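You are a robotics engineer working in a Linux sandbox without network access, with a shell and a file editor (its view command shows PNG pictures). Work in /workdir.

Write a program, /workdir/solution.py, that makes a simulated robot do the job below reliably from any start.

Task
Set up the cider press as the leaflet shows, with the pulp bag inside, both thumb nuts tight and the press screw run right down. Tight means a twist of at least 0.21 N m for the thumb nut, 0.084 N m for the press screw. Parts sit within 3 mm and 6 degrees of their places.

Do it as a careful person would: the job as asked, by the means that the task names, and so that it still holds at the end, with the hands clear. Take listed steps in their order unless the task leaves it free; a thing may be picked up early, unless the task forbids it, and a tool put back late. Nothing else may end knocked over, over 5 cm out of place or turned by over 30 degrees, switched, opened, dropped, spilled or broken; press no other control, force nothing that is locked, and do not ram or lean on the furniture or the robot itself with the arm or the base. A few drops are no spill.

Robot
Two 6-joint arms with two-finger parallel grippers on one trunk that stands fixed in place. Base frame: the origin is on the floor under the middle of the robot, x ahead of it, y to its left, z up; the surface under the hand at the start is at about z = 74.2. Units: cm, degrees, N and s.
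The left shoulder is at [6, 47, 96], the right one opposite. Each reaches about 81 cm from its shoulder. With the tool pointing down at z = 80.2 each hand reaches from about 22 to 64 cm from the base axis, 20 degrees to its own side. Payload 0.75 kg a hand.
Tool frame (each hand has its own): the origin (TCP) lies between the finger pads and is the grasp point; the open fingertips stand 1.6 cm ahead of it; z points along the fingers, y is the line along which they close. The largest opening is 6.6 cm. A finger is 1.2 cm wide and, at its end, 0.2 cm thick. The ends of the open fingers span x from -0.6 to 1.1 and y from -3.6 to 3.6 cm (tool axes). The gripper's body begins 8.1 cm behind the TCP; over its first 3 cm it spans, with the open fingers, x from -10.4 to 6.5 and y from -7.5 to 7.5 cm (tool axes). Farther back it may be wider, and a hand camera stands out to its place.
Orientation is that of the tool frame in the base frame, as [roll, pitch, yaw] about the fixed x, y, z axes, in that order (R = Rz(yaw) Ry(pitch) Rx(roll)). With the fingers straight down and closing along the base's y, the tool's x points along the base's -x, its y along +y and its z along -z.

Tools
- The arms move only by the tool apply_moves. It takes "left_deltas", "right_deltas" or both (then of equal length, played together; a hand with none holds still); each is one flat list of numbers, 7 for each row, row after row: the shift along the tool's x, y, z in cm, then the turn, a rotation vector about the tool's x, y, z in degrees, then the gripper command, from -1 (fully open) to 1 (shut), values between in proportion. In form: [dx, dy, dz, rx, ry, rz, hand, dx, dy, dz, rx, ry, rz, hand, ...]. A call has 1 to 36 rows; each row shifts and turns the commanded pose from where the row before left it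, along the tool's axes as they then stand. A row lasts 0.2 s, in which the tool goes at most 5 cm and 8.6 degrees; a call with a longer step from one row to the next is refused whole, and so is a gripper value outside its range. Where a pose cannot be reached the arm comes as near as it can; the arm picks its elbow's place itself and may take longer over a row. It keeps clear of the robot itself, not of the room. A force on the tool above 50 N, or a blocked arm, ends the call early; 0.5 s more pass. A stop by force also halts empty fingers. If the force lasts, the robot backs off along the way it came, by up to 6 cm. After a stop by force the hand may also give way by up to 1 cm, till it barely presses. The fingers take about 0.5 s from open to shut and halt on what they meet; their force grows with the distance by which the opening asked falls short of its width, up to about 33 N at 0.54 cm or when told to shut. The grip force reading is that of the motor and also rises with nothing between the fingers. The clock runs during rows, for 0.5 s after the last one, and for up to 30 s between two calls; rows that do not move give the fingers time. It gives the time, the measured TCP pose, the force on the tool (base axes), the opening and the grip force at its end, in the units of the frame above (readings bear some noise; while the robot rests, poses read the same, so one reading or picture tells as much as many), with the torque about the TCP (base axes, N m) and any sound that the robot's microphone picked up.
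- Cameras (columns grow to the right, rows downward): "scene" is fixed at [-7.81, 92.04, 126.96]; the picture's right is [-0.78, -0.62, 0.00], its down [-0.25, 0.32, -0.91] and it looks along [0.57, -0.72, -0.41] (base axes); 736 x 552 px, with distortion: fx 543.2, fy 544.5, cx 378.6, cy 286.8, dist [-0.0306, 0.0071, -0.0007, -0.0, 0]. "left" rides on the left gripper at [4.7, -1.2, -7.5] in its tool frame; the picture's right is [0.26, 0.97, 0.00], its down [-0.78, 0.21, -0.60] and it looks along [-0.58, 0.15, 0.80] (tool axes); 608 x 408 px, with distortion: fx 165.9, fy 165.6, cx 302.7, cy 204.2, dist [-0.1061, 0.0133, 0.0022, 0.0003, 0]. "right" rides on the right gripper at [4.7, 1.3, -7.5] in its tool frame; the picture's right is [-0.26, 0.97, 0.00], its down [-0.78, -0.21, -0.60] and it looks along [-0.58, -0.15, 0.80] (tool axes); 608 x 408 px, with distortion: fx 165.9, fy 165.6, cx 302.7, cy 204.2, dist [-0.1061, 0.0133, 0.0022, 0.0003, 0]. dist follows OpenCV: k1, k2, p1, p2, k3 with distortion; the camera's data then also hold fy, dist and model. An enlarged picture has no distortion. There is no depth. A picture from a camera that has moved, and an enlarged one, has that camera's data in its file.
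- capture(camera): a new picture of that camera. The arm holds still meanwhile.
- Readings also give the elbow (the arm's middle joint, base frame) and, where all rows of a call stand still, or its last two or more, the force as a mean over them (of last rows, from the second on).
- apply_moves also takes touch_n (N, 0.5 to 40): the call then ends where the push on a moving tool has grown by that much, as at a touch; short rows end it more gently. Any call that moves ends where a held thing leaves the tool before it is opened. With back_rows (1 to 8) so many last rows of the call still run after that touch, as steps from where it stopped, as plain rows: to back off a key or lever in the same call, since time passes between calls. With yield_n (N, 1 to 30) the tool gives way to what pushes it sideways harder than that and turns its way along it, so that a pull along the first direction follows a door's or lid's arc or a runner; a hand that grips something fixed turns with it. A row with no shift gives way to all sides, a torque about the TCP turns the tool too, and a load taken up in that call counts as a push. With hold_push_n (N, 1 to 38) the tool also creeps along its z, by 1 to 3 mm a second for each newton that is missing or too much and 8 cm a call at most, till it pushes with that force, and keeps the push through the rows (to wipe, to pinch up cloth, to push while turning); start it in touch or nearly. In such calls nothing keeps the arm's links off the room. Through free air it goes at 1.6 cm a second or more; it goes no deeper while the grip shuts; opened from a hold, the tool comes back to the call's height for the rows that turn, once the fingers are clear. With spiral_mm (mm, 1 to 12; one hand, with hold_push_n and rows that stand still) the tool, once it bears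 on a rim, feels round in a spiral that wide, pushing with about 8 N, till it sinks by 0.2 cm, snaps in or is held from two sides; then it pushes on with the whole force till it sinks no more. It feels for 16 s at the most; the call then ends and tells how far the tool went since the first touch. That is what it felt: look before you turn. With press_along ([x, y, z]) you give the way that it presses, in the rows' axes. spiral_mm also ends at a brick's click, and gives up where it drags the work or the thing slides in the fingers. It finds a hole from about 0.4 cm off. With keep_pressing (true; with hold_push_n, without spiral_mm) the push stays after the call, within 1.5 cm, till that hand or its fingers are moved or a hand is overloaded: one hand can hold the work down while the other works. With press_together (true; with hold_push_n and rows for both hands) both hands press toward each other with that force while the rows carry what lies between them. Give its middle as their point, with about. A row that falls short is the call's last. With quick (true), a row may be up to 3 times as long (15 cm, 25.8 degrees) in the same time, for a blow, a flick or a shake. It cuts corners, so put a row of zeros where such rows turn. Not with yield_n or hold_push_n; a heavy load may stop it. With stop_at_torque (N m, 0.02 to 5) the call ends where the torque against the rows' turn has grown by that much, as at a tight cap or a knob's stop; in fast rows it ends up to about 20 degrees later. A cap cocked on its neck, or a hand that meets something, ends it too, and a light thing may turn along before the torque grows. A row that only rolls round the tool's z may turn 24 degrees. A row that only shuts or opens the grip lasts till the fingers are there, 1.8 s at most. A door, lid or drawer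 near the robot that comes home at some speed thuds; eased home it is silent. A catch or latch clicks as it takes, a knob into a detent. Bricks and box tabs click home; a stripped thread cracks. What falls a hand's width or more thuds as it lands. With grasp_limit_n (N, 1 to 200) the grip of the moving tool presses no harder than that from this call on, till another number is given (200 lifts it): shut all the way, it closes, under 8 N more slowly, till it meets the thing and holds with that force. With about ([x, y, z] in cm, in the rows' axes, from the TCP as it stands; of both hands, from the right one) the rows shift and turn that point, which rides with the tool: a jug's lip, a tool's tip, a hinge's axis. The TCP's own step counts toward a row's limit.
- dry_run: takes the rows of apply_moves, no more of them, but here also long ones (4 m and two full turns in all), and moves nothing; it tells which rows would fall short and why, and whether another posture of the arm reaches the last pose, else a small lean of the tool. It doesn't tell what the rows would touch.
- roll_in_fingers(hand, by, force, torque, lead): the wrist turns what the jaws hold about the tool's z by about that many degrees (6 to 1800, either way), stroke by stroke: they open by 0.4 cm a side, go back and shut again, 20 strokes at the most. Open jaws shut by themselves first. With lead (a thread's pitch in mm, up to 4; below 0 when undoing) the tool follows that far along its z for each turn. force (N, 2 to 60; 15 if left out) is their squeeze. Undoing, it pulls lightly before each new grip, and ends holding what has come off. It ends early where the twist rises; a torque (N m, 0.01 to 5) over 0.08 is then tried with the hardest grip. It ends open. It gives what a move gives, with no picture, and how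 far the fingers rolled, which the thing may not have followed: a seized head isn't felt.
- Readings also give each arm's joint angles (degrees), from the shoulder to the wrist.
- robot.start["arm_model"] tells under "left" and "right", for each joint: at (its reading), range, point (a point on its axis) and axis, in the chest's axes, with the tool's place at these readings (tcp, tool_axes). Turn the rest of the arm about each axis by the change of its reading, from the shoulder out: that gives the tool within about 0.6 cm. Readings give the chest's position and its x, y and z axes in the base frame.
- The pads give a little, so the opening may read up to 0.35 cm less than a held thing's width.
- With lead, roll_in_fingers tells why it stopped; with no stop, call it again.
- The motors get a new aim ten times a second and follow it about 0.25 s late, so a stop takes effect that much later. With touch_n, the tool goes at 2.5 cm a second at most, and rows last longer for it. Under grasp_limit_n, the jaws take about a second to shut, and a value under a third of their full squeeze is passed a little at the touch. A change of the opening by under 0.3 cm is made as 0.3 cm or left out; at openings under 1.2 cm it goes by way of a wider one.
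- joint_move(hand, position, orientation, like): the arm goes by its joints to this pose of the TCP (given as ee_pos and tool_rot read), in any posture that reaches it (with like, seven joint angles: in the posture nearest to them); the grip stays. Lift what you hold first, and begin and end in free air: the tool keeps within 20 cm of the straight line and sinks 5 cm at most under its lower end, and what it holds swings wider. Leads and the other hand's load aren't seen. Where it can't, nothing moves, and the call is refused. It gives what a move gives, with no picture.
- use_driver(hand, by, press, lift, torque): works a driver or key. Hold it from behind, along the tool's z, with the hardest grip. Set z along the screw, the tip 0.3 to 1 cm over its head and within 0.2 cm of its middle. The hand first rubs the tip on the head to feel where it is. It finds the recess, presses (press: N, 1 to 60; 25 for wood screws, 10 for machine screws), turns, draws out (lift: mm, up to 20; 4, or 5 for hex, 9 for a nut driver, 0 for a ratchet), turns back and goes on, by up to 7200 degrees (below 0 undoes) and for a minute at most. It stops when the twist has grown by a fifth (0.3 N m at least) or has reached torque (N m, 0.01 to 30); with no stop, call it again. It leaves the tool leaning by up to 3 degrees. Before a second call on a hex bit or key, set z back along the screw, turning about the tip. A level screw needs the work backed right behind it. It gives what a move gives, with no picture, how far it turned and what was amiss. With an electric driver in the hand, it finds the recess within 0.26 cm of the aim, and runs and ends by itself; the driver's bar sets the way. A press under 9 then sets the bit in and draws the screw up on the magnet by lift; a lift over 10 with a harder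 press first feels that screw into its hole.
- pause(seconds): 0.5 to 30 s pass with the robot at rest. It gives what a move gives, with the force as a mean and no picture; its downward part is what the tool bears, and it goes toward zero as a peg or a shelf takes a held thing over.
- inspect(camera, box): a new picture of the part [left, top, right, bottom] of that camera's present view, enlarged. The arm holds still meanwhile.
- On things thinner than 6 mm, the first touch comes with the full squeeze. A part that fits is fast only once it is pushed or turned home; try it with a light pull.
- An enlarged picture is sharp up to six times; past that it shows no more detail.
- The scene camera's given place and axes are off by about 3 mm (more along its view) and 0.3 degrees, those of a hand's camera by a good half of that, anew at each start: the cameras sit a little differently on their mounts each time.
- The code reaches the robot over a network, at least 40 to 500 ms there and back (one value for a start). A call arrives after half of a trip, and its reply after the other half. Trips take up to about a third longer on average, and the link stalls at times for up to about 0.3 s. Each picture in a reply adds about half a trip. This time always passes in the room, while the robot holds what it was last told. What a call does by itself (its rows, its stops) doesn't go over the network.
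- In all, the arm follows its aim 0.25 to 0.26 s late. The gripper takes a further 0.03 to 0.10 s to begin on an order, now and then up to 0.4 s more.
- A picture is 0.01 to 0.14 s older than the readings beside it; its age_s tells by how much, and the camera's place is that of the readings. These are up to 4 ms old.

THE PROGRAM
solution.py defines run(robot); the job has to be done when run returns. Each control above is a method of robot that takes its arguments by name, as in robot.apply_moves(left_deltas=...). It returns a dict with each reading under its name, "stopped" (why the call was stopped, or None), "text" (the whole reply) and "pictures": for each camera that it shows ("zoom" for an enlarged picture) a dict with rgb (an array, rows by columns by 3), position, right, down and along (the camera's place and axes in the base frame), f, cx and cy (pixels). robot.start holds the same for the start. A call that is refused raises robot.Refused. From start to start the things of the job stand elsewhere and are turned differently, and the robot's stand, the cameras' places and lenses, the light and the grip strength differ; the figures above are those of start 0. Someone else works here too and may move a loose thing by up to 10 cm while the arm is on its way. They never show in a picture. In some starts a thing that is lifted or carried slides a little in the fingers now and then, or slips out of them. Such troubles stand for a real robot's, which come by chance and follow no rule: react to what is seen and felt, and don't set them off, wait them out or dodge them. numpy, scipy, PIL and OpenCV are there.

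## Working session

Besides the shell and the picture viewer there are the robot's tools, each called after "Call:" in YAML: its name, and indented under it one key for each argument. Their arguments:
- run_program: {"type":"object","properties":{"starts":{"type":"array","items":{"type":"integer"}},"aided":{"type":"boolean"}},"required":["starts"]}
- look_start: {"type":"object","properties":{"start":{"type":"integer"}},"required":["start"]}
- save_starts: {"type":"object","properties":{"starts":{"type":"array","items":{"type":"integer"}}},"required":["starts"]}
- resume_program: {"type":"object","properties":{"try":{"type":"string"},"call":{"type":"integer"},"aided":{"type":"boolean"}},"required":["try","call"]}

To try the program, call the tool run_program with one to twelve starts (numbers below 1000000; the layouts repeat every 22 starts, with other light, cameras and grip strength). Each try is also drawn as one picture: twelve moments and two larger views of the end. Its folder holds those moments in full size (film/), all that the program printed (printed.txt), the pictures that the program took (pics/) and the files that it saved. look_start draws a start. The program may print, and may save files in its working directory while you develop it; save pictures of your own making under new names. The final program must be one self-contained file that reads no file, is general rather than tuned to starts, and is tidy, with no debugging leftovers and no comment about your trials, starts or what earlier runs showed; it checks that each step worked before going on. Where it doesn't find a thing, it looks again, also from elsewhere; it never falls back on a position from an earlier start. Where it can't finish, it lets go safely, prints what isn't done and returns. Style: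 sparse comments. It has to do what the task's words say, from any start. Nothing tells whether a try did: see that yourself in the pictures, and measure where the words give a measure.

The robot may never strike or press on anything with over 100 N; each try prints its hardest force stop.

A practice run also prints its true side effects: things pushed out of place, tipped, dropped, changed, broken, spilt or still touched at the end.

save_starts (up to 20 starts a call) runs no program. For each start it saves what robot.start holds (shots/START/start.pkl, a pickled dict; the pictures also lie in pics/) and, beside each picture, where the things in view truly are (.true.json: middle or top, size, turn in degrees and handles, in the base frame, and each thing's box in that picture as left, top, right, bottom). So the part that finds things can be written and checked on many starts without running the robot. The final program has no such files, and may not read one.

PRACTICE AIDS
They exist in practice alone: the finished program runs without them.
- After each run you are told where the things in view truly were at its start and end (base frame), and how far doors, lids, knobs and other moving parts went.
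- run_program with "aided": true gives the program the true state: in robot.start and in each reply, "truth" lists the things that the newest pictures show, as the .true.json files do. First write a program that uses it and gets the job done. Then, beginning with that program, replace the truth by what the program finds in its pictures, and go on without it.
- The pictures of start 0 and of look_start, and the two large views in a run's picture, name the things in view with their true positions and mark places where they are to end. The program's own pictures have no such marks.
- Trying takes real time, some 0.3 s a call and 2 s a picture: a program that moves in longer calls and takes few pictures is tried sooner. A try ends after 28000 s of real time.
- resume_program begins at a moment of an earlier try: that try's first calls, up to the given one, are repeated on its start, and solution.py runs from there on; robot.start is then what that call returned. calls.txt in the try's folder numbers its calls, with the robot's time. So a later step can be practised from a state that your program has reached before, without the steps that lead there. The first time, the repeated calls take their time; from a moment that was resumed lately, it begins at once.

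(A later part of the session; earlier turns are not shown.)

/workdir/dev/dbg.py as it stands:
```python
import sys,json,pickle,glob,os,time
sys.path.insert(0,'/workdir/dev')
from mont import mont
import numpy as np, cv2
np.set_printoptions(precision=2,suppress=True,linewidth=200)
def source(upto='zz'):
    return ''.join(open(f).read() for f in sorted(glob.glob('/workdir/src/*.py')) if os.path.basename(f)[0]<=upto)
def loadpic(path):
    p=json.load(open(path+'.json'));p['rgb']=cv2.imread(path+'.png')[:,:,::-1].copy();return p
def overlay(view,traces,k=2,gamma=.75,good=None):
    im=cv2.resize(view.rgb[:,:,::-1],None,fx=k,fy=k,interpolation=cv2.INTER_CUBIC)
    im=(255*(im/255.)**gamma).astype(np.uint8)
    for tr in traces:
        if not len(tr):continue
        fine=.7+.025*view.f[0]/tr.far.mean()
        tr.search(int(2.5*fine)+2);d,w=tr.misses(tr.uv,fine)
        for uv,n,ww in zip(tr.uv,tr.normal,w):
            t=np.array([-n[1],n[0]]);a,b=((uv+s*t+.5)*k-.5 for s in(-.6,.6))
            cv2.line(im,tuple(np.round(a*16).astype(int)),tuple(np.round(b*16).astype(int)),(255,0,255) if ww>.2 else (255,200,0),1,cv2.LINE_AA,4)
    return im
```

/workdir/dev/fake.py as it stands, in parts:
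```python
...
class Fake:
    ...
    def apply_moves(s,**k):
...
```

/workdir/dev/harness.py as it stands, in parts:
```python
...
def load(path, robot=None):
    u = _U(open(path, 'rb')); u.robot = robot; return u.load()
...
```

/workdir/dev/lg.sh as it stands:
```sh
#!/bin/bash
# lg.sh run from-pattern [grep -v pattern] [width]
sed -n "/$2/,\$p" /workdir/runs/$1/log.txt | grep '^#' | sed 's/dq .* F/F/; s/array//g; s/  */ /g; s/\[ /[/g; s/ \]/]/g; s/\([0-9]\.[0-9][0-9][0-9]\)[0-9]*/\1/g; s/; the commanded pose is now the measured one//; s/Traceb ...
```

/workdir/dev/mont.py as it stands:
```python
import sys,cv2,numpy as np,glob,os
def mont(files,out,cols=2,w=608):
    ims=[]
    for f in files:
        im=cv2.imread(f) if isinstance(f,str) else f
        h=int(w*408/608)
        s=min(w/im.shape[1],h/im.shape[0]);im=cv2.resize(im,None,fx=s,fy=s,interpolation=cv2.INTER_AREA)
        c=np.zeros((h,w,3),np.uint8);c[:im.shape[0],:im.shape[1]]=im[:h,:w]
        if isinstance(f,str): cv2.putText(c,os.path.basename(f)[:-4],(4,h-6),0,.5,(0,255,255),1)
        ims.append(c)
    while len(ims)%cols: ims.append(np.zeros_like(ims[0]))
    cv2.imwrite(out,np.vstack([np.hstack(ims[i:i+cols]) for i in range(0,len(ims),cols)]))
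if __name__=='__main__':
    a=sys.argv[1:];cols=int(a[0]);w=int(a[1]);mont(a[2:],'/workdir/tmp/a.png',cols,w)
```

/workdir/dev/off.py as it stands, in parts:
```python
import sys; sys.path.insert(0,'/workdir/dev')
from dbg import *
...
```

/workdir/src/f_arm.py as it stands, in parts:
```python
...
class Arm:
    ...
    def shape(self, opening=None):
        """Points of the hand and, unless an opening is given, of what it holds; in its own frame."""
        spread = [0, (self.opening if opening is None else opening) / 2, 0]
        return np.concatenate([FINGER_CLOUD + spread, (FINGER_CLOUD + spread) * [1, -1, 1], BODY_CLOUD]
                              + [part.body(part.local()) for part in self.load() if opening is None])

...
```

View /workdir/tmp/a.png

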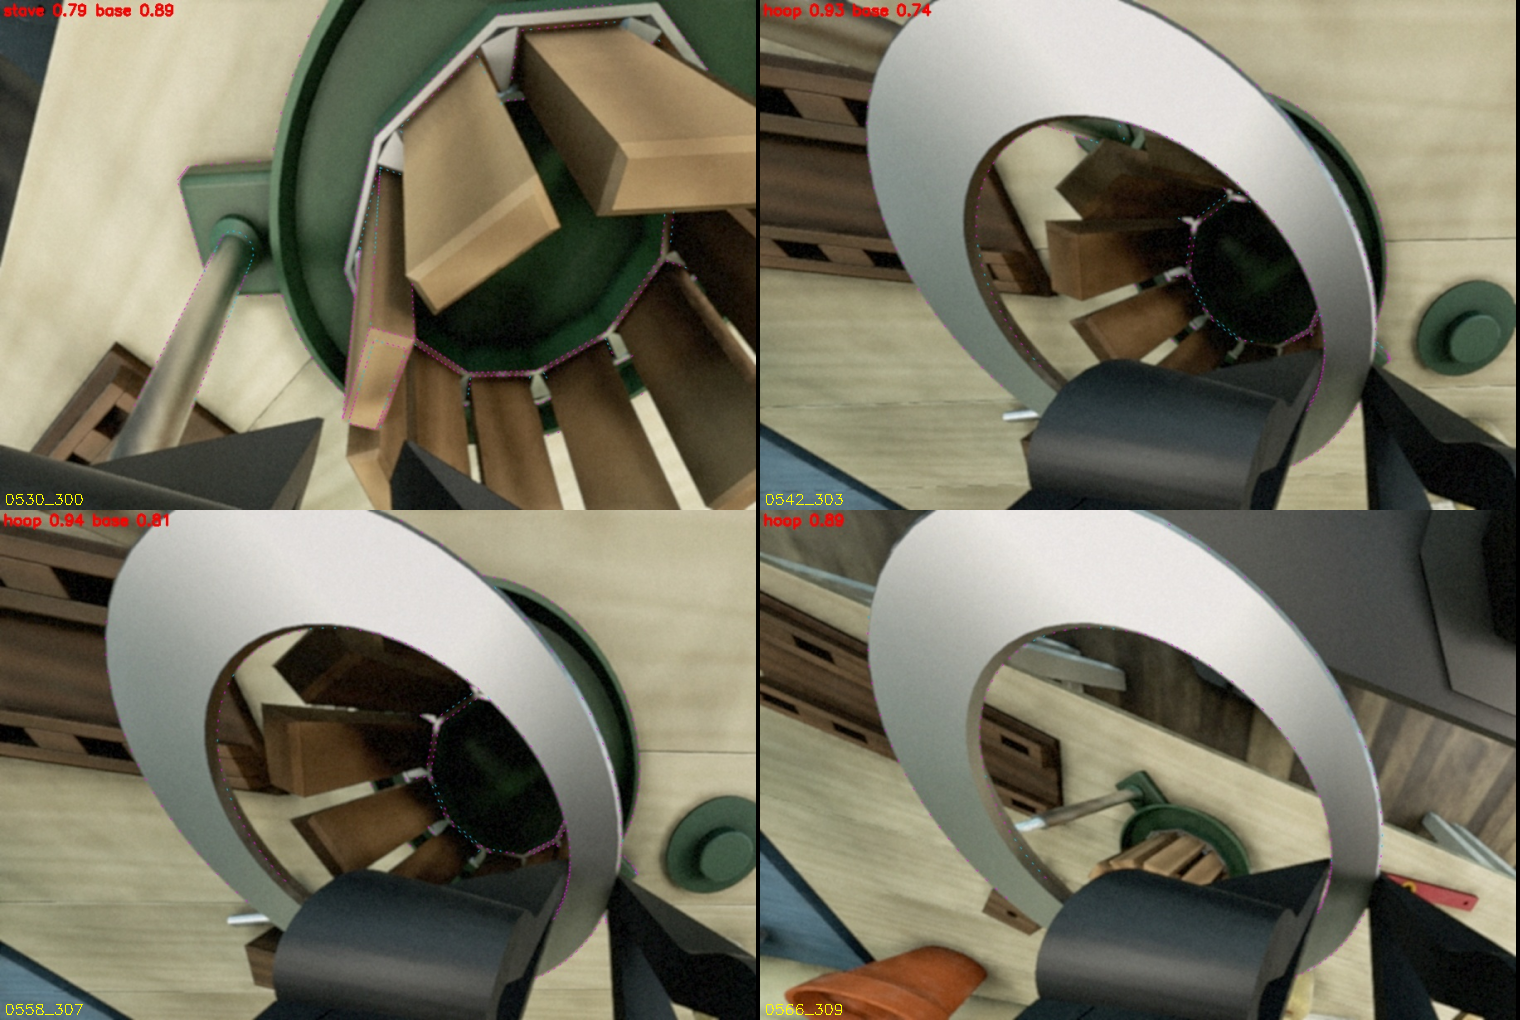

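```bash
cd /workdir && cat src/d_parts.py src/e_belief.py
```

```text
# ---------------------------------------------------------------- the kit, for a beam 26 cm long

POST, POST_TOP, STUD_TOP, RING, RING_TOP, POCKET_FLOOR = 11.11, 16.0, 18.72, 5.327, 4.76, 2.62
STAVE_LENGTH, HOOP_HEIGHT, PLATE_HEIGHT, BEAM_HEIGHT, NUT_HEIGHT, SCREW_LENGTH = 11.55, 1.86, 2.77, 1.5, 1.35, 9.6
POCKETS = [frame(rz(108 + 36 * k), RING * bearing(18 + 36 * k)) for k in range(10)]
SLOTS = [shift(5.4 * (k // 2 - 2), 3.84 * (-1) ** k, 1.0) for k in range(10)]


def base_solids():
    def wall(z0, z1, material, mouths=(), **kw):
        inner = Prism(circle(4.704, 10)[:, :2], z0 - 1, z1 + 1, DARK, traced=False)
        return Prism(circle(6.515, 10)[:, :2], z0, z1, material, holes=[inner, *mouths], **kw)

    throat = RING_TOP - 0.22
    funnel = [(a * (1.293 + e), b * (0.517 + e), throat + e) for a in (-1, 1) for b in (-1, 1) for e in (-0.01, 0.24)]
    top = wall(throat, RING_TOP, SHINY, [Hull(funnel, SHINY, T=T, traced=False) for T in POCKETS])
    top.lines = top.lines[:10] + Prism(circle(4.704, 10)[:, :2], 0, RING_TOP, DARK).lines[:10]
    top.lines += [at(T, line) for T in POCKETS for line in block(1.293, 0.517, 0, throat, HOLE).lines[:4]]
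    solids = [top, wall(2, throat, DARK, traced=False),
              Rod(9.293, 3.87, 3.97, DARK, holes=[Rod(9.04, 0, 9, DARK, traced=False)]),
              Rod(9.1, 1.9, 3.87, DARK, holes=[Rod(8.9, 2.3, 9, DARK, traced=False)], traced=False),
              Rod(8.0, 0, 2, DARK, traced=False), block(13.0, 2.257, 0, 1.66, DARK)]
    for side in (-1, 1):
        T = shift(side * POST)
        solids += [Rod(0.677, 2.4, POST_TOP, STEEL, T=T), Rod(0.389, POST_TOP, STUD_TOP, STEEL, T=T),
                   Rod(1.1, 1.66, 2.4, DARK, T=T, traced=False),
                   block(1.3, 1.2, 2.1, 3.8, UNKNOWN, T=shift(y=side * 10.2), traced=False)]
    return solids


def stave_solids():
    shaft, core = block(1.252, 0.482, 0.22, STAVE_LENGTH - 0.22, WOOD), block(1.13, 0.355, 0, STAVE_LENGTH, WOOD)
    stave = Hull(np.r_[shaft.points, core.points], WOOD, creases=True)
    stave.lines = shaft.lines + core.lines[:8]
    return [stave]


def rack_solids():
    return [block(13.45, 6.0, 0, 1.03, RACK)] + [block(13.45, 1.22, 1.03, 2.6, RACK, T=shift(y=y)) for y in (-3.84, 3.84)]


def hoop_solids():
    flange = HOOP_HEIGHT - 0.23
    eye = [Rod(4.85, -9, 9, STEEL, traced=False), Rod(4.85, flange - 0.001, HOOP_HEIGHT + 0.001, STEEL)]
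    return [Rod(6.45, flange, HOOP_HEIGHT, STEEL, holes=eye),
            Rod(6.45, 0, flange, STEEL, holes=[Rod(6.2, -1, 9, HOLE, traced=False)])]


def bag_solids():
    return [Rod(4.24, 0.4, 8.65, CLOTH), Rod(3.97, 8.65, 9.6, CLOTH), Rod(0.92, 10.25, 10.72, RED),
            Rod(0.78, 9.6, 11.6, CLOTH, traced=False), Rod(1.1, 11.6, 11.87, CLOTH)]


def plate_solids():
    return [Rod(4.63, 0, 0.77, DARK, creases=True), Rod(2.2, 0.77, 2.6, DARK, creases=True),
            Rod(2.03, 2.6, PLATE_HEIGHT, DARK, creases=True)]


def beam_solids():
    holes = [Rod(0.455, -0.001, BEAM_HEIGHT + 0.001, HOLE, T=shift(x)) for x in (-POST, POST)]
    bore = [Rod(0.72, BEAM_HEIGHT, 1.64, HOLE), Rod(0.92, 1.64, 1.841, BRASS, traced=False)]
    return [block(13.0, 1.459, 0, BEAM_HEIGHT, RED, holes=holes, creases=True),
            Rod(1.33, BEAM_HEIGHT, 1.84, BRASS, holes=bore)]


def nut_solids():
    return [Rod(1.355, 1.25, NUT_HEIGHT, BRASS, holes=[Rod(0.414, 1.249, NUT_HEIGHT + 0.001, HOLE)], creases=True),
            Rod(1.42, 0.1, 1.25, BRASS, holes=[Rod(0.414, 0, 2, HOLE, traced=False)])]


def screw_solids():
    return [Rod(1.34, -1.01, 1.01, RED, creases=True), Rod(1.155, -1.2, 1.2, RED, creases=True),
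            Rod(0.6, -SCREW_LENGTH, -1.2, STEEL), Rod(0.385, -4.27, 4.27, STEEL, T=frame(turn([0, 90, 0])))]


def holder_solids():
    return [block(3.21, 3.21, 0, 3.73, RACK, holes=[Rod(0.71, 3.6, 3.731, HOLE)])]


def finger_solids(opening):
    return [Hull((FINGER + [0, opening / 2, 0]) * [1, side, 1], UNKNOWN, traced=False) for side in (1, -1)]


def body_solids():
    far = [(-10.4, -9.6), (-11.6, -12.5), (-7.7, -14.5), (-6.35, -11.4), (-2, -12), (-2, -15)]
    near = [(6.5, -8.5), (5.5, -6.9), (3, -8.5), (3, -11)]
    cameras = [Hull([(x, y, z) for x, z in corners for y in (-2.6, 2.6)], UNKNOWN) for corners in (far, near)]
    return [block(3, 7.5, -11, -7.95, UNKNOWN), block(3, 4, -22, -11, UNKNOWN)] + cameras


def cloud(solids, spacing=1.0):
    """Points spread through the solids, their corners among them."""
    points = []
    for solid in solids:
        P = at(solid.T, solid.points)
        i, j = np.triu_indices(len(P), 1)
        points += [P] + [P[i] + (P[j] - P[i]) * t for t in np.arange(1, 12) / 12]
    P = np.concatenate(points)
    return P[np.unique(np.c_[np.round(P / spacing), P[:, 1] < 0], axis=0, return_index=True)[1]]


def skin(solids, count):
    """Points spread over the surface of the solids, with its normals and materials there."""
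    def depths(P):
        return np.array([solid.distance(P) for solid in solids])

    corners = cloud(solids)
    P = np.random.default_rng(0).uniform(corners.min(0) - 0.2, corners.max(0) + 0.2, (80000, 3))
    P = P[np.abs(depths(P).min(0) + 0.03) < 0.03]
    N = np.transpose([depths(P + 1e-4 * e).min(0) - depths(P).min(0) for e in np.eye(3)]) * 1e4
    picks = vq(kmeans2(np.c_[P, 2 * N], np.c_[P, 2 * N][:count], minit="matrix")[0], np.c_[P, 2 * N])[0]
    return P[picks], N[picks], [solids[k].material for k in depths(P[picks]).argmin(0)]


def lying(x, y=0, spin=0, height=0.0):
    return frame(turn([x, y, 0]) @ rz(spin), height * UP)


# The ways in which a part may rest on the table, the usual one first.
RESTS = {"stave": [lying(90, height=0.48), lying(0, 90, height=1.25), lying(0)],
         "hoop": [lying(0), lying(180, height=HOOP_HEIGHT)],
         "bag": [lying(0), lying(90, height=4.24)],
         "plate": [lying(0), lying(90, height=4.63), lying(180, height=PLATE_HEIGHT)],
         "beam": [lying(0), lying(90, height=1.46), lying(180, height=1.84)],
         "nut": [lying(0), lying(90, height=1.42)],
         "screw": [lying(85, height=1.34)],
         "holder": [lying(0), lying(90, height=3.21)]}
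FINGER = np.array([(x, y, z) for xs, ys, z in (((-0.45, 0.9), (0.04, 0.3), 1.65), ((-2.6, 2.9), (0.6, 2.4), -4.6),
                                               ((-2.8, 2.9), (0.7, 2.6), -5.6), ((-2, 2.1), (0.8, 2.8), -8))
                   for x in xs for y in ys])
BODY, OPEN_FINGERS = body_solids(), finger_solids(3)
FINGER_CLOUD, BODY_CLOUD = cloud(finger_solids(0)[:1]), cloud(BODY, 1.5)
FOREARM_CLOUD = cloud([block(2, 5.1, -10, -3, UNKNOWN, T=shift(y=2.3)), block(1.8, 2.8, -22, 1.5, UNKNOWN)], 2.0)


# ---------------------------------------------------------------- what is known

def twists(R, p):
    """Twists about the origin for shifts along the columns of R and turns about them through p."""
    return np.block([[R, np.cross(p, R.T).T * RAD], [np.zeros((3, 3)), R]])


class Belief:
    """A Kalman filter over the arms' errors, the table's height, the kit's scale and the parts' poses."""

    def __init__(self, table):
        self.x, self.P = np.array([table, 1.0]), np.diag([0.8, 0.04]) ** 2
        self.parts, self.arms = [], []

    table = property(lambda self: self.x[0])
    scale = property(lambda self: self.x[1])
    known = property(lambda self: [part for part in self.parts if part.known and getattr(part.parent, "known", True)])

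    def grow(self, sigma):
        slot = slice(len(self.x), len(self.x) + len(sigma))
        self.x, self.P = np.pad(self.x, (0, len(sigma))), np.pad(self.P, (0, len(sigma)))
        self.fade(slot, 0, sigma)
        return slot

    def fade(self, slot, keep, sigma):
        self.x[slot] *= keep
        self.P[slot] *= keep
        self.P[:, slot] *= keep
        self.P[slot, slot] += np.diag(np.square(sigma)) * (1 - keep ** 2)

    def placed(self, arm):
        others = [other for other in self.arms if other is not arm]
        return ([(part.solids, part.pose(), self.scale) for part in self.known]
                + [(arm.jaws() + BODY[:1], arm.pose(), 1)] + [(other.jaws() + BODY, other.pose(), 1) for other in others])

    def trace(self, arm, view, parts):
        view.T = arm.camera()
        placed = self.placed(arm)
        traces = {part: Trace(view, placed, self.known.index(part)) for part in parts}
        return {part: trace for part, trace in traces.items() if len(trace) >= 8}

    def slopes(self, arm, part, trace):
        """The trace's pixels, their slopes in a shift, a turn and the scale, and those seven's in the state."""
        T = part.pose()
        P = at(T, trace.p * self.scale)
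        uv, J = trace.view.slopes(P)
        middle = P.mean(0)
        spin = np.cross((P - middle)[:, None], J) * RAD
        growth = J @ (P - T[:3, 3])[:, :, None] / self.scale
        G = twists(np.eye(3), -middle) @ (part.twist() - arm.camera_twist())
        return uv, np.concatenate([J, spin, growth], 2), np.r_[G, np.eye(1, len(self.x), 1)]

    def solve(self, prior, terms):
        G = np.concatenate([G for G, _, _ in terms])
        H = block_diag(*[H for _, H, _ in terms])
        b = np.concatenate([b for _, _, b in terms])
        gain = self.P @ G.T @ np.linalg.inv(np.eye(len(G)) + H @ G @ self.P @ G.T)
        self.x = prior + gain @ (b + H @ G @ (self.x - prior))
        return self.P - gain @ H @ G @ self.P

    def align(self, arm, traces, prior):
        """Shifts each part bodily onto its edges; gives the pixels that its points may still be off."""
        terms, left = [], 1.0
        for part, trace in traces.items():
            _, J, G = self.slopes(arm, part, trace)
            C, mean = G @ self.P @ G.T, J.mean(0)
            rest = np.sqrt(np.einsum("nij,jk,nik->", J - mean, C, J - mean) / len(J) / 2)
            found = trace.best_shift(mean @ C @ mean.T, int(np.clip(0.7 * rest, 1, 6)))
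            terms.append((G, mean.T @ mean, mean.T @ found))
            left = max(left, rest)
        self.solve(prior, terms)
        return min(left, 8)

    def term(self, arm, part, trace, sigma):
        uv, J, G = self.slopes(arm, part, trace)
        miss, merit = trace.misses(uv, sigma)
        A = np.einsum("ni,nij->nj", trace.normal, J)
        _, line, count = np.unique(trace.line, return_inverse=True, return_counts=True)
        noise = 0.3 ** 2 + (0.012 * trace.view.f[0] / trace.far) ** 2
        weight = merit / noise / (1 + count[line] / 4)
        H, b = A.T @ (A * weight[:, None]), A.T @ (miss * weight)
        sight = unit(at(part.pose(), trace.p.mean(0)) - trace.view.T[:3, 3])
        floor = block_diag(0.02 ** 2 * np.eye(3) + 0.12 ** 2 * np.outer(sight, sight), 0.25 ** 2 * np.eye(3), 0.002 ** 2)
        limit = np.linalg.inv(np.eye(7) + H @ floor)
        return G, limit @ H, limit @ b

    def observe(self, arm, view, parts, needed=0.4):
        """Fits the parts to the picture; gives for each the share of its edges that were found."""
        prior, shares = self.x.copy(), dict.fromkeys(parts, 0.0)
        traces = self.trace(arm, view, parts)
        if not traces:
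            return shares
        fine = 0.7 + 0.025 * view.f[0] / min(trace.far.mean() for trace in traces.values())
        rough = max(self.align(arm, traces, prior), 1.5 * fine)
        for sigmas in ([rough] * 2 + [np.sqrt(rough * fine)] * 3, [1.3 * fine] * 2 + [fine] * 2):
            traces = self.trace(arm, view, parts)
            for trace in traces.values():
                trace.search(int(2.5 * sigmas[0]) + 2)
            for sigma in sigmas if traces else ():
                view.T = arm.camera()
                P = self.solve(prior, [self.term(arm, part, trace, sigma) for part, trace in traces.items()])
        view.T = arm.camera()
        for part, trace in traces.items():
            shares[part] = trace.share(view.project(at(part.pose(), trace.p * self.scale)), fine)
        found = [part for part in traces if shares[part] >= needed]
        if found and len(found) == len(traces):
            self.P = (P + P.T) / 2
            return shares
        self.x = prior
        return {**shares, **self.observe(arm, view, found, needed)}

    def closeness(self, arm, view, part):
        """How exactly the part's outline lies on edges."""
        for trace in self.trace(arm, view, [part]).values():
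            trace.search(6)
            return trace.misses(trace.uv, 1.2)[1].mean()
        return 0.0

    def best_fit(self, arm, view, parts, slot, guesses, enough=0.85):
        """Fits the parts from several changes to the slot, or to its last angle, and keeps the best fit of the first."""
        x, P = self.x, self.P
        best = (0, dict.fromkeys(parts, 0.0), x, P)
        for guess in guesses:
            self.x, self.P = x.copy(), P.copy()
            self.x[slot][-np.size(guess):] += guess
            shares = self.observe(arm, view, parts)
            rating = shares[parts[0]] + 3 * self.closeness(arm, view, parts[0]) if shares[parts[0]] >= 0.4 else 0
            if rating > best[0] or not np.any(guess):
                best = (rating, shares, self.x, self.P)
            if best[1][parts[0]] > enough:
                break
        _, shares, self.x, self.P = best
        return shares


class Part:
    """A thing whose pose is held against its parent: a hand, another part or, for None, the table."""

    def __init__(self, belief, name, solids, level=0.0, period=0, two_ended=False, heavy=False):
        self.belief, self.name, self.solids = belief, name, solids
        self.level, self.period, self.two_ended, self.heavy = level, period, two_ended, heavy
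        self.points = cloud(solids)
        self.slot = belief.grow(np.zeros(6))
        self.parent, self.start, self.known = None, np.eye(4), False
        belief.parts.append(self)

    def put(self, parent, T, sigma):
        self.parent, self.start, self.known = parent, T, True
        self.belief.fade(self.slot, 0, np.zeros(6))
        self.doubt(sigma)

    def doubt(self, sigma):
        """Widens the pose's spread; in a hand, the part turns about the fingers."""
        A = twists(np.eye(3), -self.start[:3, 3] * (self.parent in self.belief.arms))
        self.belief.P[self.slot, self.slot] += A @ np.diag(np.square(sigma)) @ A.T

    def rests(self):
        return [self.sized(rest) for rest in RESTS.get(self.name, [np.eye(4)])]

    def resting(self, T):
        return any(np.allclose(T[2], rest[2], atol=0.01) for rest in self.rests())

    def likes(self, step=0):
        """Turns that leave the part looking the same, or turns about its axis by this step."""
        ends = [np.eye(4)] + [self.sized(lying(180, height=self.level))] * self.two_ended
        return [end @ frame(rz(a)) for end in ends for a in range(0, 360, step or self.period or 20)]

    def relabel(self, like):
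        self.start = self.local() @ like
        self.belief.x[self.slot] = 0

    def local(self):
        return nudge(self.start, self.belief.x[self.slot])

    def ground(self):
        return shift(z=self.belief.table) if self.parent is None else self.parent.pose()

    def pose(self):
        return self.ground() @ self.local()

    def twist(self):
        if self.parent is None:
            J = np.zeros((6, len(self.belief.x)))
            J[2, 0] = 1
        else:
            J = self.parent.twist()
        J[:, self.slot] = twists(self.ground()[:3, :3], self.pose()[:3, 3])
        return J

    def sized(self, T):
        return frame(T[:3, :3], T[:3, 3] * self.belief.scale)

    def point(self, x=0.0, y=0.0, z=0.0):
        return at(self.pose(), np.array([x, y, z]) * self.belief.scale)

    def body(self, T=None):
        return at(self.pose() if T is None else T, self.points * self.belief.scale)

    def distance(self, P, T=None):
        local = at(inv(self.pose() if T is None else T), P) / self.belief.scale
        box = np.maximum(local - self.points.max(0), self.points.min(0) - local).max(1)
        near = local[box < 5]
        return self.belief.scale * (min(solid.distance(near).min() for solid in self.solids) if len(near) else box.min())
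```

```bash
cd /workdir && grep "seated stave\|check_seat stave\|lower stave [1-9]" runs/035_start127/log.txt | sed 's/\([0-9]\.[0-9][0-9]\)[0-9]*/\1/g' | cut -c1-120; awk '/^#561 /,/^#562 /' runs/035_start127/replies.txt | cut -c1-260 | head -30; ls runs/035_start127/film
```

```text
#180 t354 seated stave 0.01 [-0.01  0.04  0.    0.23  0.17  0.05] [-1.4 -0.1  7.9]
#183 t357 check_seat stave 0 0.88 0.55 [0.04 0.01 0.55]
#221 t433 seated stave 0.02 [-0.02  0.11  0.    0.21  0.16 -0.01] [-2.3  1.4  7.1]
#224 t436 check_seat stave 0 0.90 0.46 [0.01 0.04 0.31]
#265 t511 seated stave 0.09 [-0.09  0.11 -0.   -0.12  0.1  -0.08] [ 1.1  0.9 10.2]
#268 t514 check_seat stave 0 0.85 0.60 [0.02 0.05 0.71]
#302 t576 seated stave 0.05 [-0.06  0.03  0.    0.16  0.02 -0.21] [-0.3  1.1  5.8]
#305 t580 check_seat stave 0 0.88 0.64 [0.05 0.05 0.56]
#340 t644 seated stave 0.02 [-0.15  0.07  0.    0.29  0.02 -0.16] [-0.7  3.2 13.3]
#343 t647 check_seat stave 0 0.90 0.57 [0.05 0.03 0.57]
#377 t709 seated stave -0.00 [-0.08  0.02  0.    0.44  0.33 -0.01] [-1.6  1.4  7.2]
#380 t713 check_seat stave 0 0.84 0.56 [0.07 0.02 0.71]
#407 t769 seated stave -0.00 [-0.2   0.09  0.    0.21  0.12  0.05] [-3.5  2.6 13.7]
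#410 t772 check_seat stave 0 0.85 0.64 [0.02 0.04 0.5 ]
#450 t850 seated stave 0.04 [-0.15  0.11  0.    0.25  0.37  0.18] [-1.8  1.1 10.8]
#453 t853 check_seat stave 0 0.81 0.55 [0.03 0.06 0.42]
#474 t905 seated stave 0.08 [-0.08  0.04  0.   -0.06  0.16  0.37] [-1.2  0.5 11.4]
#477 t908 check_seat stave 0 0.87 0.57 [0.01 0.06 0.42]
#525 t999 lower stave 1 1.25 2.12 [-0.02  0.    0.    0.14  0.12 -0.05] [0.7 0.  2. ]
#527 t1003 seated stave 0.09 [-0.05  0.07  0.    0.53  0.31  0.08] [-2.5  3.3 10.3]
#530 t1006 check_seat stave 0 0.78 0.43 [0.03 0.07 0.58]
#561 inspect real 1167 cpu 115 rss 254 {'camera': 'left', 'box': [9, 0, 386, 253]}
1.29 times; it has an f, cx and cy of its own
#562 apply_moves real 1170 cpu 116 rss 254 {'left_deltas': 2}
00_0s.png
01_57s.png
02_153s.png
03_238s.png
04_470s.png
05_718s.png
06_989s.png
07_1217s.png
08_1662s.png
09_2046s.png
10_2651s.png
11_2935s.png
```

```bash
cd /workdir && export OMP_NUM_THREADS=1 OPENBLAS_NUM_THREADS=1 && cat dev/off.py && cat > tmp/w1.py <<'E'
import sys; sys.path.insert(0,'/workdir/dev')
from off import *
import glob
ims=[]
for n in ('0545_304','0550_305','0553_306','0558_307','0561_308'):
    s,arm,view,parts,a,k=load('/workdir/runs/035_start127/ob/%s.pkl'%n)
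    im=view.pic['rgb']; h,w=im.shape[:2]
    c=im[int(h*.45):int(h*.95),int(w*.55):int(w*.95)]
    c=(255*(c/255.)**0.55).astype(np.uint8)
    c=cv2.resize(c,(500,420),interpolation=cv2.INTER_CUBIC)[...,::-1].copy(); cv2.putText(c,n,(4,18),0,.6,(0,0,255),2); ims.append(c)
ims.append(ims[0]*0)
cv2.imwrite('/workdir/tmp/a.png',np.vstack([np.hstack(ims[:3]),np.hstack(ims[3:])]))
E
python3 tmp/w1.py
```

```text
import sys; sys.path.insert(0,'/workdir/dev')
from dbg import *
exec(source()+open('/workdir/dev/harness.py').read())
```

View /workdir/tmp/a.png

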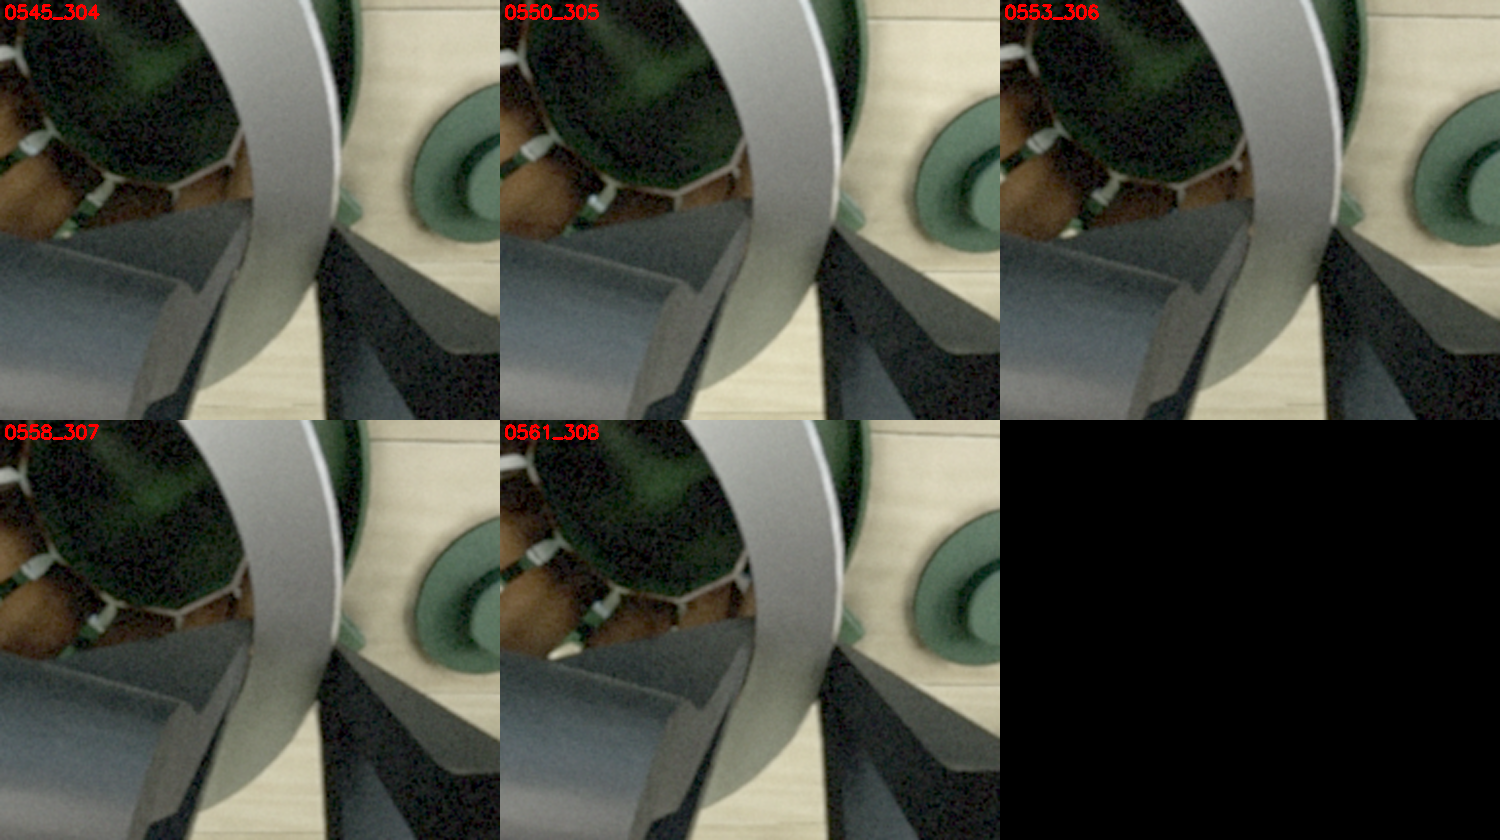

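```bash
cd /workdir && cp solution.py tmp/sol_harness_035.py && sed -n 554,562p runs/035_start127/calls.txt | cut -c1-200; cat > solution.py <<'E'
import numpy as np, cv2
def run(robot):
    def look(tag):
        P=robot.capture(camera='scene')['pictures']['scene']
        p=np.array([46.6,21.2,86.5])-P['position']; z=p@P['along']
        u=P['cx']+P['f']*(p@P['right'])/z; v=P['cy']+P['f']*(p@P['down'])/z
        r=robot.inspect(camera='scene',box=[int(u-61),int(v-40),int(u+61),int(v+52)])
        cv2.imwrite('z_%s.png'%tag,r['pictures']['zoom']['rgb'][...,::-1])
        print(tag,np.round(r.get('left_ee_pos',[0]),2),[(t['name'][-8:],np.round(t['centre'],2).tolist(),t['tilt']) for t in r['truth'] if 'hoop' in t['name'] or 'stave' in t['name'] and t['centre'][1]>19])
    look('a')
    for k,dz in enumerate((-0.6,-0.6,-0.6,-0.6,-0.6)):
        r=robot.apply_moves(left_deltas=[0,0,dz/2,0,0,0,1]*2); print(r['left_ee_pos'],r['left_wrist_force'],r['left_opening'])
        look('bcdef'[k])
E
```

```text
554 1056.5 s apply_moves
555 1057.9 s apply_moves
556 1059.7 s apply_moves
557 1061.7 s apply_moves
558 1061.9 s inspect
559 1063.9 s apply_moves
560 1065.7 s apply_moves
561 1065.9 s inspect
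562 1067.7 s apply_moves
```

Call:
resume_program:
  try: "035_start127"
  call: 556
  aided: true

```text
start 127: the program ran to its end; ended at 1070 s after 17 calls; force stops 0; side effects: cp hoop is still touched; picture: runs/036_start127/film.png
truly, at the start (base frame, cm): press base middle [65.0, 10.1, 83.5], turned 79.0 degrees; oak stave middle [34.0, -3.0, 80.9], turned -103.0 degrees; oak stave middle [32.7, -8.3, 80.9], turned -103.0 degrees; oak stave middle [31.5, -13.5, 80.9], turned -103.0 degrees; oak stave middle [30.3, -18.8, 80.9], turned -103.0 degrees; oak stave middle [29.0, -24.1, 80.9], turned -103.0 degrees; oak stave middle [41.5, -4.8, 80.9], turned -103.0 degrees; oak stave middle [40.3, -10.0, 80.9], turned -103.0 degrees; oak stave middle [39.0, -15.3, 80.9], turned -103.0 degrees; oak stave middle [37.8, -20.6, 80.9], turned -103.0 degrees; oak stave middle [36.6, -25.9, 80.9], turned -103.0 degrees; top hoop middle [57.7, 58.5, 75.0], turned 24.0 degrees; pulp bag middle [66.7, 35.6, 80.1], turned 9.0 degrees; pressing plate middle [51.9, 33.5, 75.5], turned -5.0 degrees; crossbeam middle [39.5, 50.4, 75.0], turned 90.0 degrees; thumb nut middle [39.0, 20.1, 74.8], turned 89.0 degrees
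truly, at the end (base frame, cm): press base middle [45.1, 15.7, 83.5], turned 38.0 degrees; oak stave middle [39.5, 17.7, 82.4], turned 74.0 degrees; oak stave middle [44.4, 21.6, 82.4], turned 2.0 degrees; oak stave middle [49.6, 18.1, 82.4], turned -70.0 degrees; oak stave middle [47.9, 12.1, 82.4], turned -142.0 degrees; oak stave middle [41.7, 11.8, 82.4], turned 146.0 degrees; oak stave middle [39.6, 14.4, 82.4], turned -69.0 degrees; oak stave middle [41.3, 20.5, 82.4], turned 38.0 degrees; oak stave middle [47.5, 20.8, 83.8], turned -32.0 degrees; oak stave middle [49.7, 14.8, 82.4], turned -105.0 degrees; oak stave middle [44.8, 11.0, 82.4], turned 2.0 degrees; top hoop middle [44.4, 16.5, 90.2], turned -18.0 degrees; pulp bag middle [66.7, 35.6, 80.1], turned 9.0 degrees; pressing plate middle [51.9, 33.5, 75.5], turned -5.0 degrees; crossbeam middle [39.5, 50.4, 75.0], turned 90.0 degrees; thumb nut middle [34.2, 37.2, 74.8], turned 108.0 degrees
a [0] [('ak stave', [44.4, 21.6, 82.4], 0), ('ak stave', [41.3, 20.5, 82.4], 0), ('ak stave', [47.6, 20.7, 82.4], 0), ('top hoop', [44.5, 16.3, 88.8], 1)]
[46.46, 21.77, 90.31] [-1.1, 0.8, -4.7] 1.6
b [0] [('ak stave', [44.4, 21.6, 82.4], 0), ('ak stave', [41.3, 20.5, 82.4], 0), ('ak stave', [47.5, 20.8, 82.5], 0), ('top hoop', [44.4, 16.4, 88.8], 1)]
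[46.46, 21.8, 90.64] [-1.2, 1.0, -5.3] 1.6
c [0] [('ak stave', [44.4, 21.6, 82.4], 0), ('ak stave', [41.3, 20.5, 82.4], 0), ('ak stave', [47.5, 20.8, 82.8], 0), ('top hoop', [44.4, 16.4, 89.1], 1)]
[46.41, 21.85, 90.86] [-0.5, 0.7, -5.2] 1.6
d [0] [('ak stave', [44.4, 21.6, 82.4], 0), ('ak stave', [41.3, 20.5, 82.4], 0), ('ak stave', [47.5, 20.8, 83.0], 1), ('top hoop', [44.4, 16.5, 89.4], 2)]
[46.45, 21.83, 91.29] [0.1, -0.2, -5.2] 1.6
e [0] [('ak stave', [44.4, 21.6, 82.4], 0), ('ak stave', [41.3, 20.5, 82.4], 0), ('ak stave', [47.5, 20.8, 83.4], 1), ('top hoop', [44.4, 16.5, 89.8], 2)]
[46.44, 21.83, 91.64] [0.2, -0.8, -5.5] 1.6
f [0] [('ak stave', [44.4, 21.6, 82.4], 0), ('ak stave', [41.3, 20.5, 82.4], 0), ('ak stave', [47.5, 20.8, 83.8], 1), ('top hoop', [44.4, 16.5, 90.2], 1)]
```

```bash
cd /workdir && python3 dev/mont.py 2 760 runs/036_start127/z_a.png runs/036_start127/z_f.png
```

```text
(no output)
```

View /workdir/tmp/a.png

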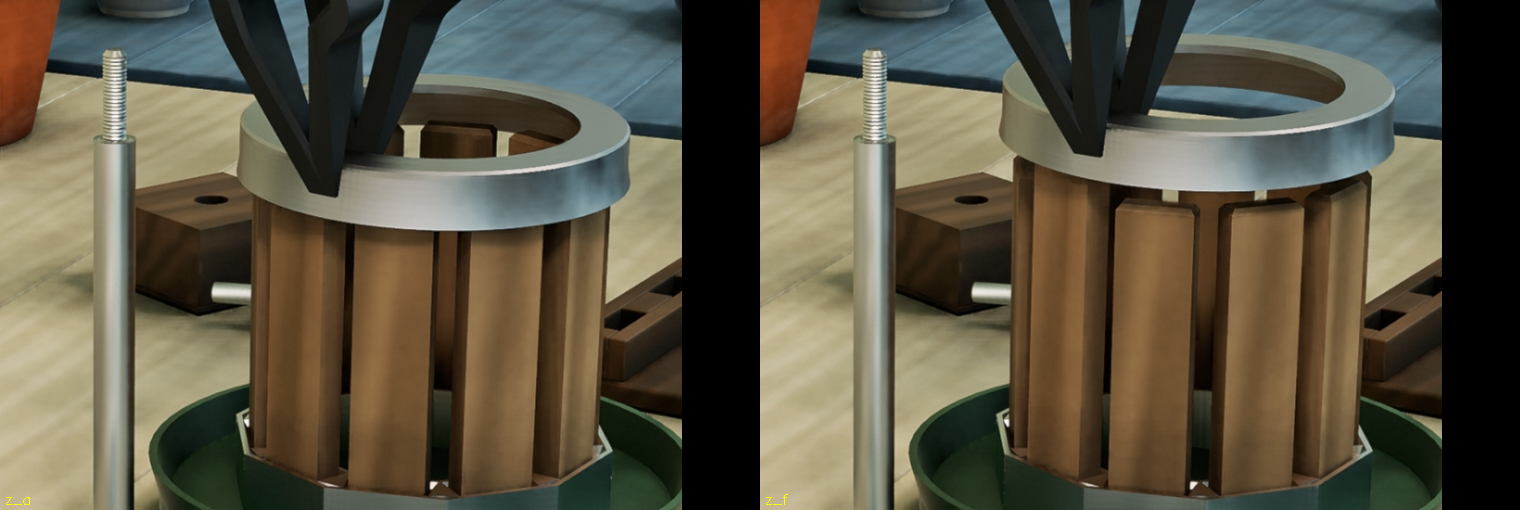

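```bash
cd /workdir && dev/lg.sh 035_start112 'STAGE s9' 'close_in\| mv \| ob \|trial' 170 | sed '/STAGE hoop/q' | head -70; echo; for r in runs/03[25]_*; do echo -n "$(basename $r): "; sed -n '/STAGE s9/,/STAGE hoop/p' $r/log.txt | grep "lower hoop\|check_seat hoop\| tap " | awk '{ if ($3=="lower") {if ($7>0.3) printf "L%.2f ", $6} else if ($3=="tap") printf "T "; else printf "C "}' | cut -c1-110; echo; done
```

```text
#522 t958 STAGE s9 True cpu 114
#522 t958 fetch hoop left -1.366 False
#525 t968 pick left hoop [0. 5.6 1.6] tilt 0.356 cant 0.0 cost 0.0 -1.366
#533 t983 grip hoop 1.46 1.616
#534 t985 goal hoop -1.401
#547 t1007 lower hoop 0 0.086 0.568 [-0.13 -0.09 -0.01 0.25 0.36 -0.25] [0.3 0. 2.3]
#547 t1007 seated hoop 0.086 [-0.13 -0.09 -0.01 0.25 0.36 -0.25] [0.3 0. 2.3]
#551 t1012 check_seat hoop 1 0.935 0.653 [0.68 0.64 1.36]
#556 t1022 ! apply_moves stopped in row 9 (left hand): the force on the tool changed by as much as was asked; the commanded pose now lies on the row's line, as far along 
#556 t1022 tap -0.613 [0.1 -0.1 3.9]
#560 t1027 check_seat hoop 1 0.992 0.760 [0.57 0.17 1.26]
#575 t1051 check_seat hoop 1 0.977 0.815 [0.54 0.16 0.96]
#587 t1070 check_seat hoop 1 0.985 0.799 [0.52 0.16 0.87]
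#600 t1091 check_seat hoop 1 0.973 0.812 [0.52 0.17 0.85]
#612 t1110 check_seat hoop 1 0.988 0.732 [0.51 0.18 1.01]
#624 t1129 check_seat hoop 1 0.985 0.749 [0.54 0.16 0.74]
#633 t1144 MISHAP Trouble('the hoop is not in its seat') mount:2369>settle:2359 
#638 t1154 check_seat hoop 1 0.981 0.739 [0.51 0.14 0.9]
#649 t1172 check_seat hoop 1 0.958 0.811 [0.52 0.16 0.84]
#660 t1191 check_seat hoop 1 0.988 0.745 [0.39 0.15 0.85]
#672 t1211 check_seat hoop 1 0.988 0.748 [0.38 0.14 0.72]
#683 t1229 check_seat hoop 1 0.992 0.837 [0.41 0.12 0.71]
#694 t1247 check_seat hoop 1 0.984 0.732 [0.38 0.15 0.97]
#709 t1270 check_seat hoop 1 0.955 0.708 [0.57 0.14 1.64]
#719 t1287 MISHAP Trouble('the hoop is not in its seat') mount:2369>settle:2359 
#724 t1296 check_seat hoop 1 0.982 0.820 [0.38 0.05 1.14]
#735 t1315 check_seat hoop 1 0.993 0.739 [0.38 0.07 1.14]
#751 t1338 check_seat hoop 1 0.986 0.830 [0.37 0.08 1.34]
#762 t1356 check_seat hoop 1 0.988 0.801 [0.31 0.07 0.41]
#778 t1381 check_seat hoop 1 0.992 0.759 [0.32 0.06 0.65]
#790 t1400 check_seat hoop 1 0.982 0.813 [0.25 0.07 0.7]
#790 t1400 STAGE hoop True cpu 145

032_start105: L0.12 C T C C C 

032_start88: L0.06 C T C C C 

032_start89: L0.15 L0.03 C C C 

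032_start90: L0.03 C T C 

032_start92: L-0.05 C 

032_start93: L0.08 C 

032_start94: L0.09 C T C C 

032_start95: L0.10 C T C T C T C C C 

032_start96: L0.00 C C 

032_start97: L0.18 L0.04 C T C C 

032_start98: L0.09 C T C C 

032_start99: L0.05 C C 

035_start100: L0.22 L-0.04 C C 

035_start101: L0.19 L0.13 C C 

035_start102: L0.03 C C 

035_start103: L0.12 C 

035_start104: L0.01 C T C C C 

035_start106: L0.08 C C C 

035_start107: L0.15 L0.12 C T C T C C 

035_start112: L0.09 C T C C C C C C C C C C C C C C C C C C C 

035_start113: L0.08 C C C C 

035_start117: L0.13 L0.08 C T C C C C 

035_start118: L0.05 C T C C T C C 

035_start127: L0.16 L0.15 L0.19 L0.37 L0.16 L0.15 L0.03 C T C T C C C C C C C C C C C C C C C C C C C C C C C C C C C C C C 
```

```bash
cd /workdir; dev/lg.sh 035_start112 '^#547 ' 'close_in\|trial' 200 | sed '/^#601/q' | awk '!/ ob / || !seen[$1]++' | head -70; python3 dev/mont.py 2 760 $(for n in 0551 0560 0587 0790; do ls runs/035_start112/ob/${n}_*.jpg | head -1; done)
```

```text
#547 t1007 mv l 5 [46.61 22.8 90.08] err [0.13 0.09 0.19] F [0. 0. 2.] 
#547 t1007 lower hoop 0 0.086 0.568 [-0.13 -0.09 -0.01 0.25 0.36 -0.25] [0.3 0. 2.3]
#547 t1007 seated hoop 0.086 [-0.13 -0.09 -0.01 0.25 0.36 -0.25] [0.3 0. 2.3]
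#549 t1010 mv l 6 [46.49 22.64 94.13] err [0.02 0.03 0.09] F [1. -0. -1.] 
#550 t1012 mv l 6 [44.13 19.3 104.87] err [-0.05 0.07 -0.02] F [1. -0. -1.] 
#551 t1012 ob 314 l f292 hoop 0.94 [0.63 0.06 0.67 -0.95 1.05 0.08] TE[0.57 0.34 -0.32] tilt 3/1 base 0.87 [-0.06 -0.02 0.03 -0.02 0.06 0.08] TE[0.5 0.4 0.01] tilt 0/0
#551 t1012 check_seat hoop 1 0.935 0.653 [0.68 0.64 1.36]
#553 t1017 mv l 6 [39.85 14.93 93.19] err [0.23 0.06 0.01] F [-1. -0. 1.] 
#554 t1018 mv l 3 [39.6 14.91 92.11] err [-0.02 0.04 0.03] F [0. 0. 2.] 
#555 t1019 mv l 3 [39.55 14.82 91.48] err [-0.08 -0.05 0.] F [-0. -0. 1.] 
#556 t1022 ! apply_moves stopped in row 9 (left hand): the force on the tool changed by as much as was asked; the commanded pose now lies on the row's line, as far along as the tool got
#556 t1022 mv l 9 [39.72 14.3 90.06] err [0.1 -0.57 1.39] F [0. -0. 4.] stopped in row 9 (left hand): the force on the tool changed by as much as was asked; the commanded pose now lies on the row's li
#556 t1022 tap -0.613 [0.1 -0.1 3.9]
#557 t1024 mv l 6 [39.53 15. 94.4] err [-0.09 0.13 -0.28] F [1. 0. -2.] 
#559 t1027 mv l 6 [44.1 19.14 104.82] err [-0.08 -0.1 -0.1] F [-0. -1. -1.] 
#560 t1027 ob 315 l f291 hoop 0.99 [0.56 0.14 0.19 1.08 -0.61 0.04] TE[0.53 0.39 0.01] tilt 2/1 base 0.87 [0.02 -0.03 0.02 -0.03 -0.01 0.04] TE[0.5 0.4 0.02] tilt 0/0
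#560 t1027 check_seat hoop 1 0.992 0.760 [0.57 0.17 1.26]
#561 t1030 mv l 8 [47.81 20.28 93.21] err [0.17 -0.12 0.15] F [-3. 1. 0.] 
#562 t1030 ob 316 l f257 hoop 0.80 [-0.05 -0.04 0.21 0.5 0.19 -0.04] TE[0.48 0.34 0.23] tilt 2/2 base 0.85 [0.02 -0.04 -0. 0.04 -0.01 -0.04] TE[0.52 0.34 0.02] tilt 0/0
#563 t1033 mv l 4 [47.64 20.36 91.89] err [-0.02 0.01 0.04] F [0. -0. 1.] 
#564 t1034 mv l 3 [47.65 20.35 91.26] err [-0.01 0. 0.01] F [0. 0. 1.] 
#565 t1036 mv l 4 [47.67 20.32 89.69] err [0.01 -0.02 0.04] F [1. 0. 1.] 
#566 t1037 mv l 3 [47.64 20.27 89.03] err [-0.02 -0.07 -0.02] F [-0. -0. 1.] 
#567 t1038 mv l 2 [47.55 20.37 88.73] err [-0.11 0.02 -0.32] F [2. -1. -2.] 
#568 t1040 mv l 2 [47.67 20.38 89.2] err [0.01 0.03 0.16] F [2. -1. -1.] 
#569 t1041 mv l 2 [47.56 20.3 89.] err [-0.1 -0.05 -0.05] F [-0. 0. 0.] 
#570 t1042 mv l 2 [47.67 20.4 89.09] err [0.01 0.06 0.04] F [-3. 0. -0.] 
#573 t1048 mv l 6 [47.8 20.46 93.19] err [-0.04 -0.02 -0.] F [1. -1. -2.] 
#574 t1051 mv l 8 [44.14 19.3 105.03] err [-0.07 0.12 0.11] F [2. -3. 1.] 
#575 t1051 ob 317 l f292 hoop 0.98 [0.48 0.16 0.15 0.98 -0.11 0.08] TE[0.52 0.3 -0.] tilt 2/1 base 0.87 [-0.05 0.03 -0. 0.03 0.04 0.08] TE[0.52 0.34 0.02] tilt 0/0
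#575 t1051 check_seat hoop 1 0.977 0.815 [0.54 0.16 0.96]
#576 t1054 mv l 8 [47.88 20.11 93.] err [0.16 0. -0.04] F [-2. 1. -0.] 
#577 t1054 ob 318 l f255 hoop 0.77 [-0.06 -0.01 0.22 0.48 0.15 -0.07] TE[0.46 0.27 0.22] tilt 2/1 base 0.85 [0.01 -0.01 -0. 0.05 0. -0.07] TE[0.53 0.3 0.02] tilt 0/0
#578 t1056 mv l 3 [47.8 20.05 91.92] err [0.07 -0. 0.07] F [1. -0. -1.] 
#579 t1058 mv l 3 [47.74 19.99 91.25] err [0.01 -0.07 0.] F [-0. 1. 1.] 
#580 t1059 mv l 4 [47.7 19.99 89.62] err [-0.04 -0.07 -0.03] F [-0. 0. 1.] 
#581 t1061 mv l 3 [47.68 19.98 89.05] err [-0.06 -0.08 0.] F [1. 0. 2.] 
#582 t1062 mv l 1 [47.73 20.02 88.99] err [-0.01 -0.04 -0.05] F [0. 0. 0.] 
#585 t1068 mv l 6 [47.75 20.33 92.54] err [-0.06 0.05 -0.22] F [0. 0. -1.] 
#586 t1070 mv l 8 [44.07 19.06 104.9] err [-0.14 -0.08 -0.] F [2. -1. 0.] 
#587 t1070 ob 319 l f291 hoop 0.99 [0.47 0.16 0.17 0.91 0.1 0.07] TE[0.51 0.36 0.] tilt 2/1 base 0.88 [-0.04 0.04 0.01 0.04 0.03 0.07] TE[0.52 0.31 0.02] tilt 0/0
#587 t1070 check_seat hoop 1 0.985 0.799 [0.52 0.16 0.87]
#588 t1073 mv l 8 [47.88 20.08 93.14] err [0.16 0.02 0.09] F [-2. 2. 0.] 
#589 t1073 ob 320 l f257 hoop 0.78 [-0.05 0. 0.18 0.51 0.19 -0.04] TE[0.46 0.34 0.2] tilt 2/1 base 0.87 [0.02 0.01 -0.02 0.05 0. -0.04] TE[0.54 0.28 0.01] tilt 0/0
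#590 t1076 mv l 4 [47.77 20.08 91.85] err [0.03 0.04 0.02] F [0. -1. 1.] 
#591 t1077 mv l 3 [47.75 19.94 91.28] err [0.01 -0.1 0.04] F [1. 1. 1.] 
#592 t1079 mv l 4 [47.66 19.99 89.66] err [-0.08 -0.04 0.02] F [0. -1. 1.] 
#593 t1080 mv l 3 [47.81 20. 88.97] err [0.07 -0.03 -0.07] F [0. -0. 1.] 
#594 t1081 mv l 1 [47.75 20.09 88.87] err [0.01 0.06 -0.17] F [4. -2. 0.] 
#595 t1082 mv l 2 [47.76 20.05 88.98] err [0.02 0.02 -0.06] F [1. -2. -2.] 
#598 t1088 mv l 6 [47.84 20.2 93.32] err [-0.1 0.08 -0.02] F [2. 0. -2.] 
#599 t1091 mv l 8 [44.1 19.14 105.] err [-0.12 0.02 0.11] F [2. -1. -0.] 
#600 t1091 ob 321 l f292 hoop 0.97 [0.46 0.18 0.18 0.89 -0.08 0.07] TE[0.52 0.36 0.01] tilt 2/1 base 0.89 [-0.06 0.06 0.01 0.05 0.04 0.07] TE[0.53 0.29 0.02] tilt 0/0
#600 t1091 check_seat hoop 1 0.973 0.812 [0.52 0.17 0.85]
#601 t1094 mv l 8 [47.94 19.98 92.98] err [0.23 -0.11 -0.06] F [-3. 2. 0.] 
```

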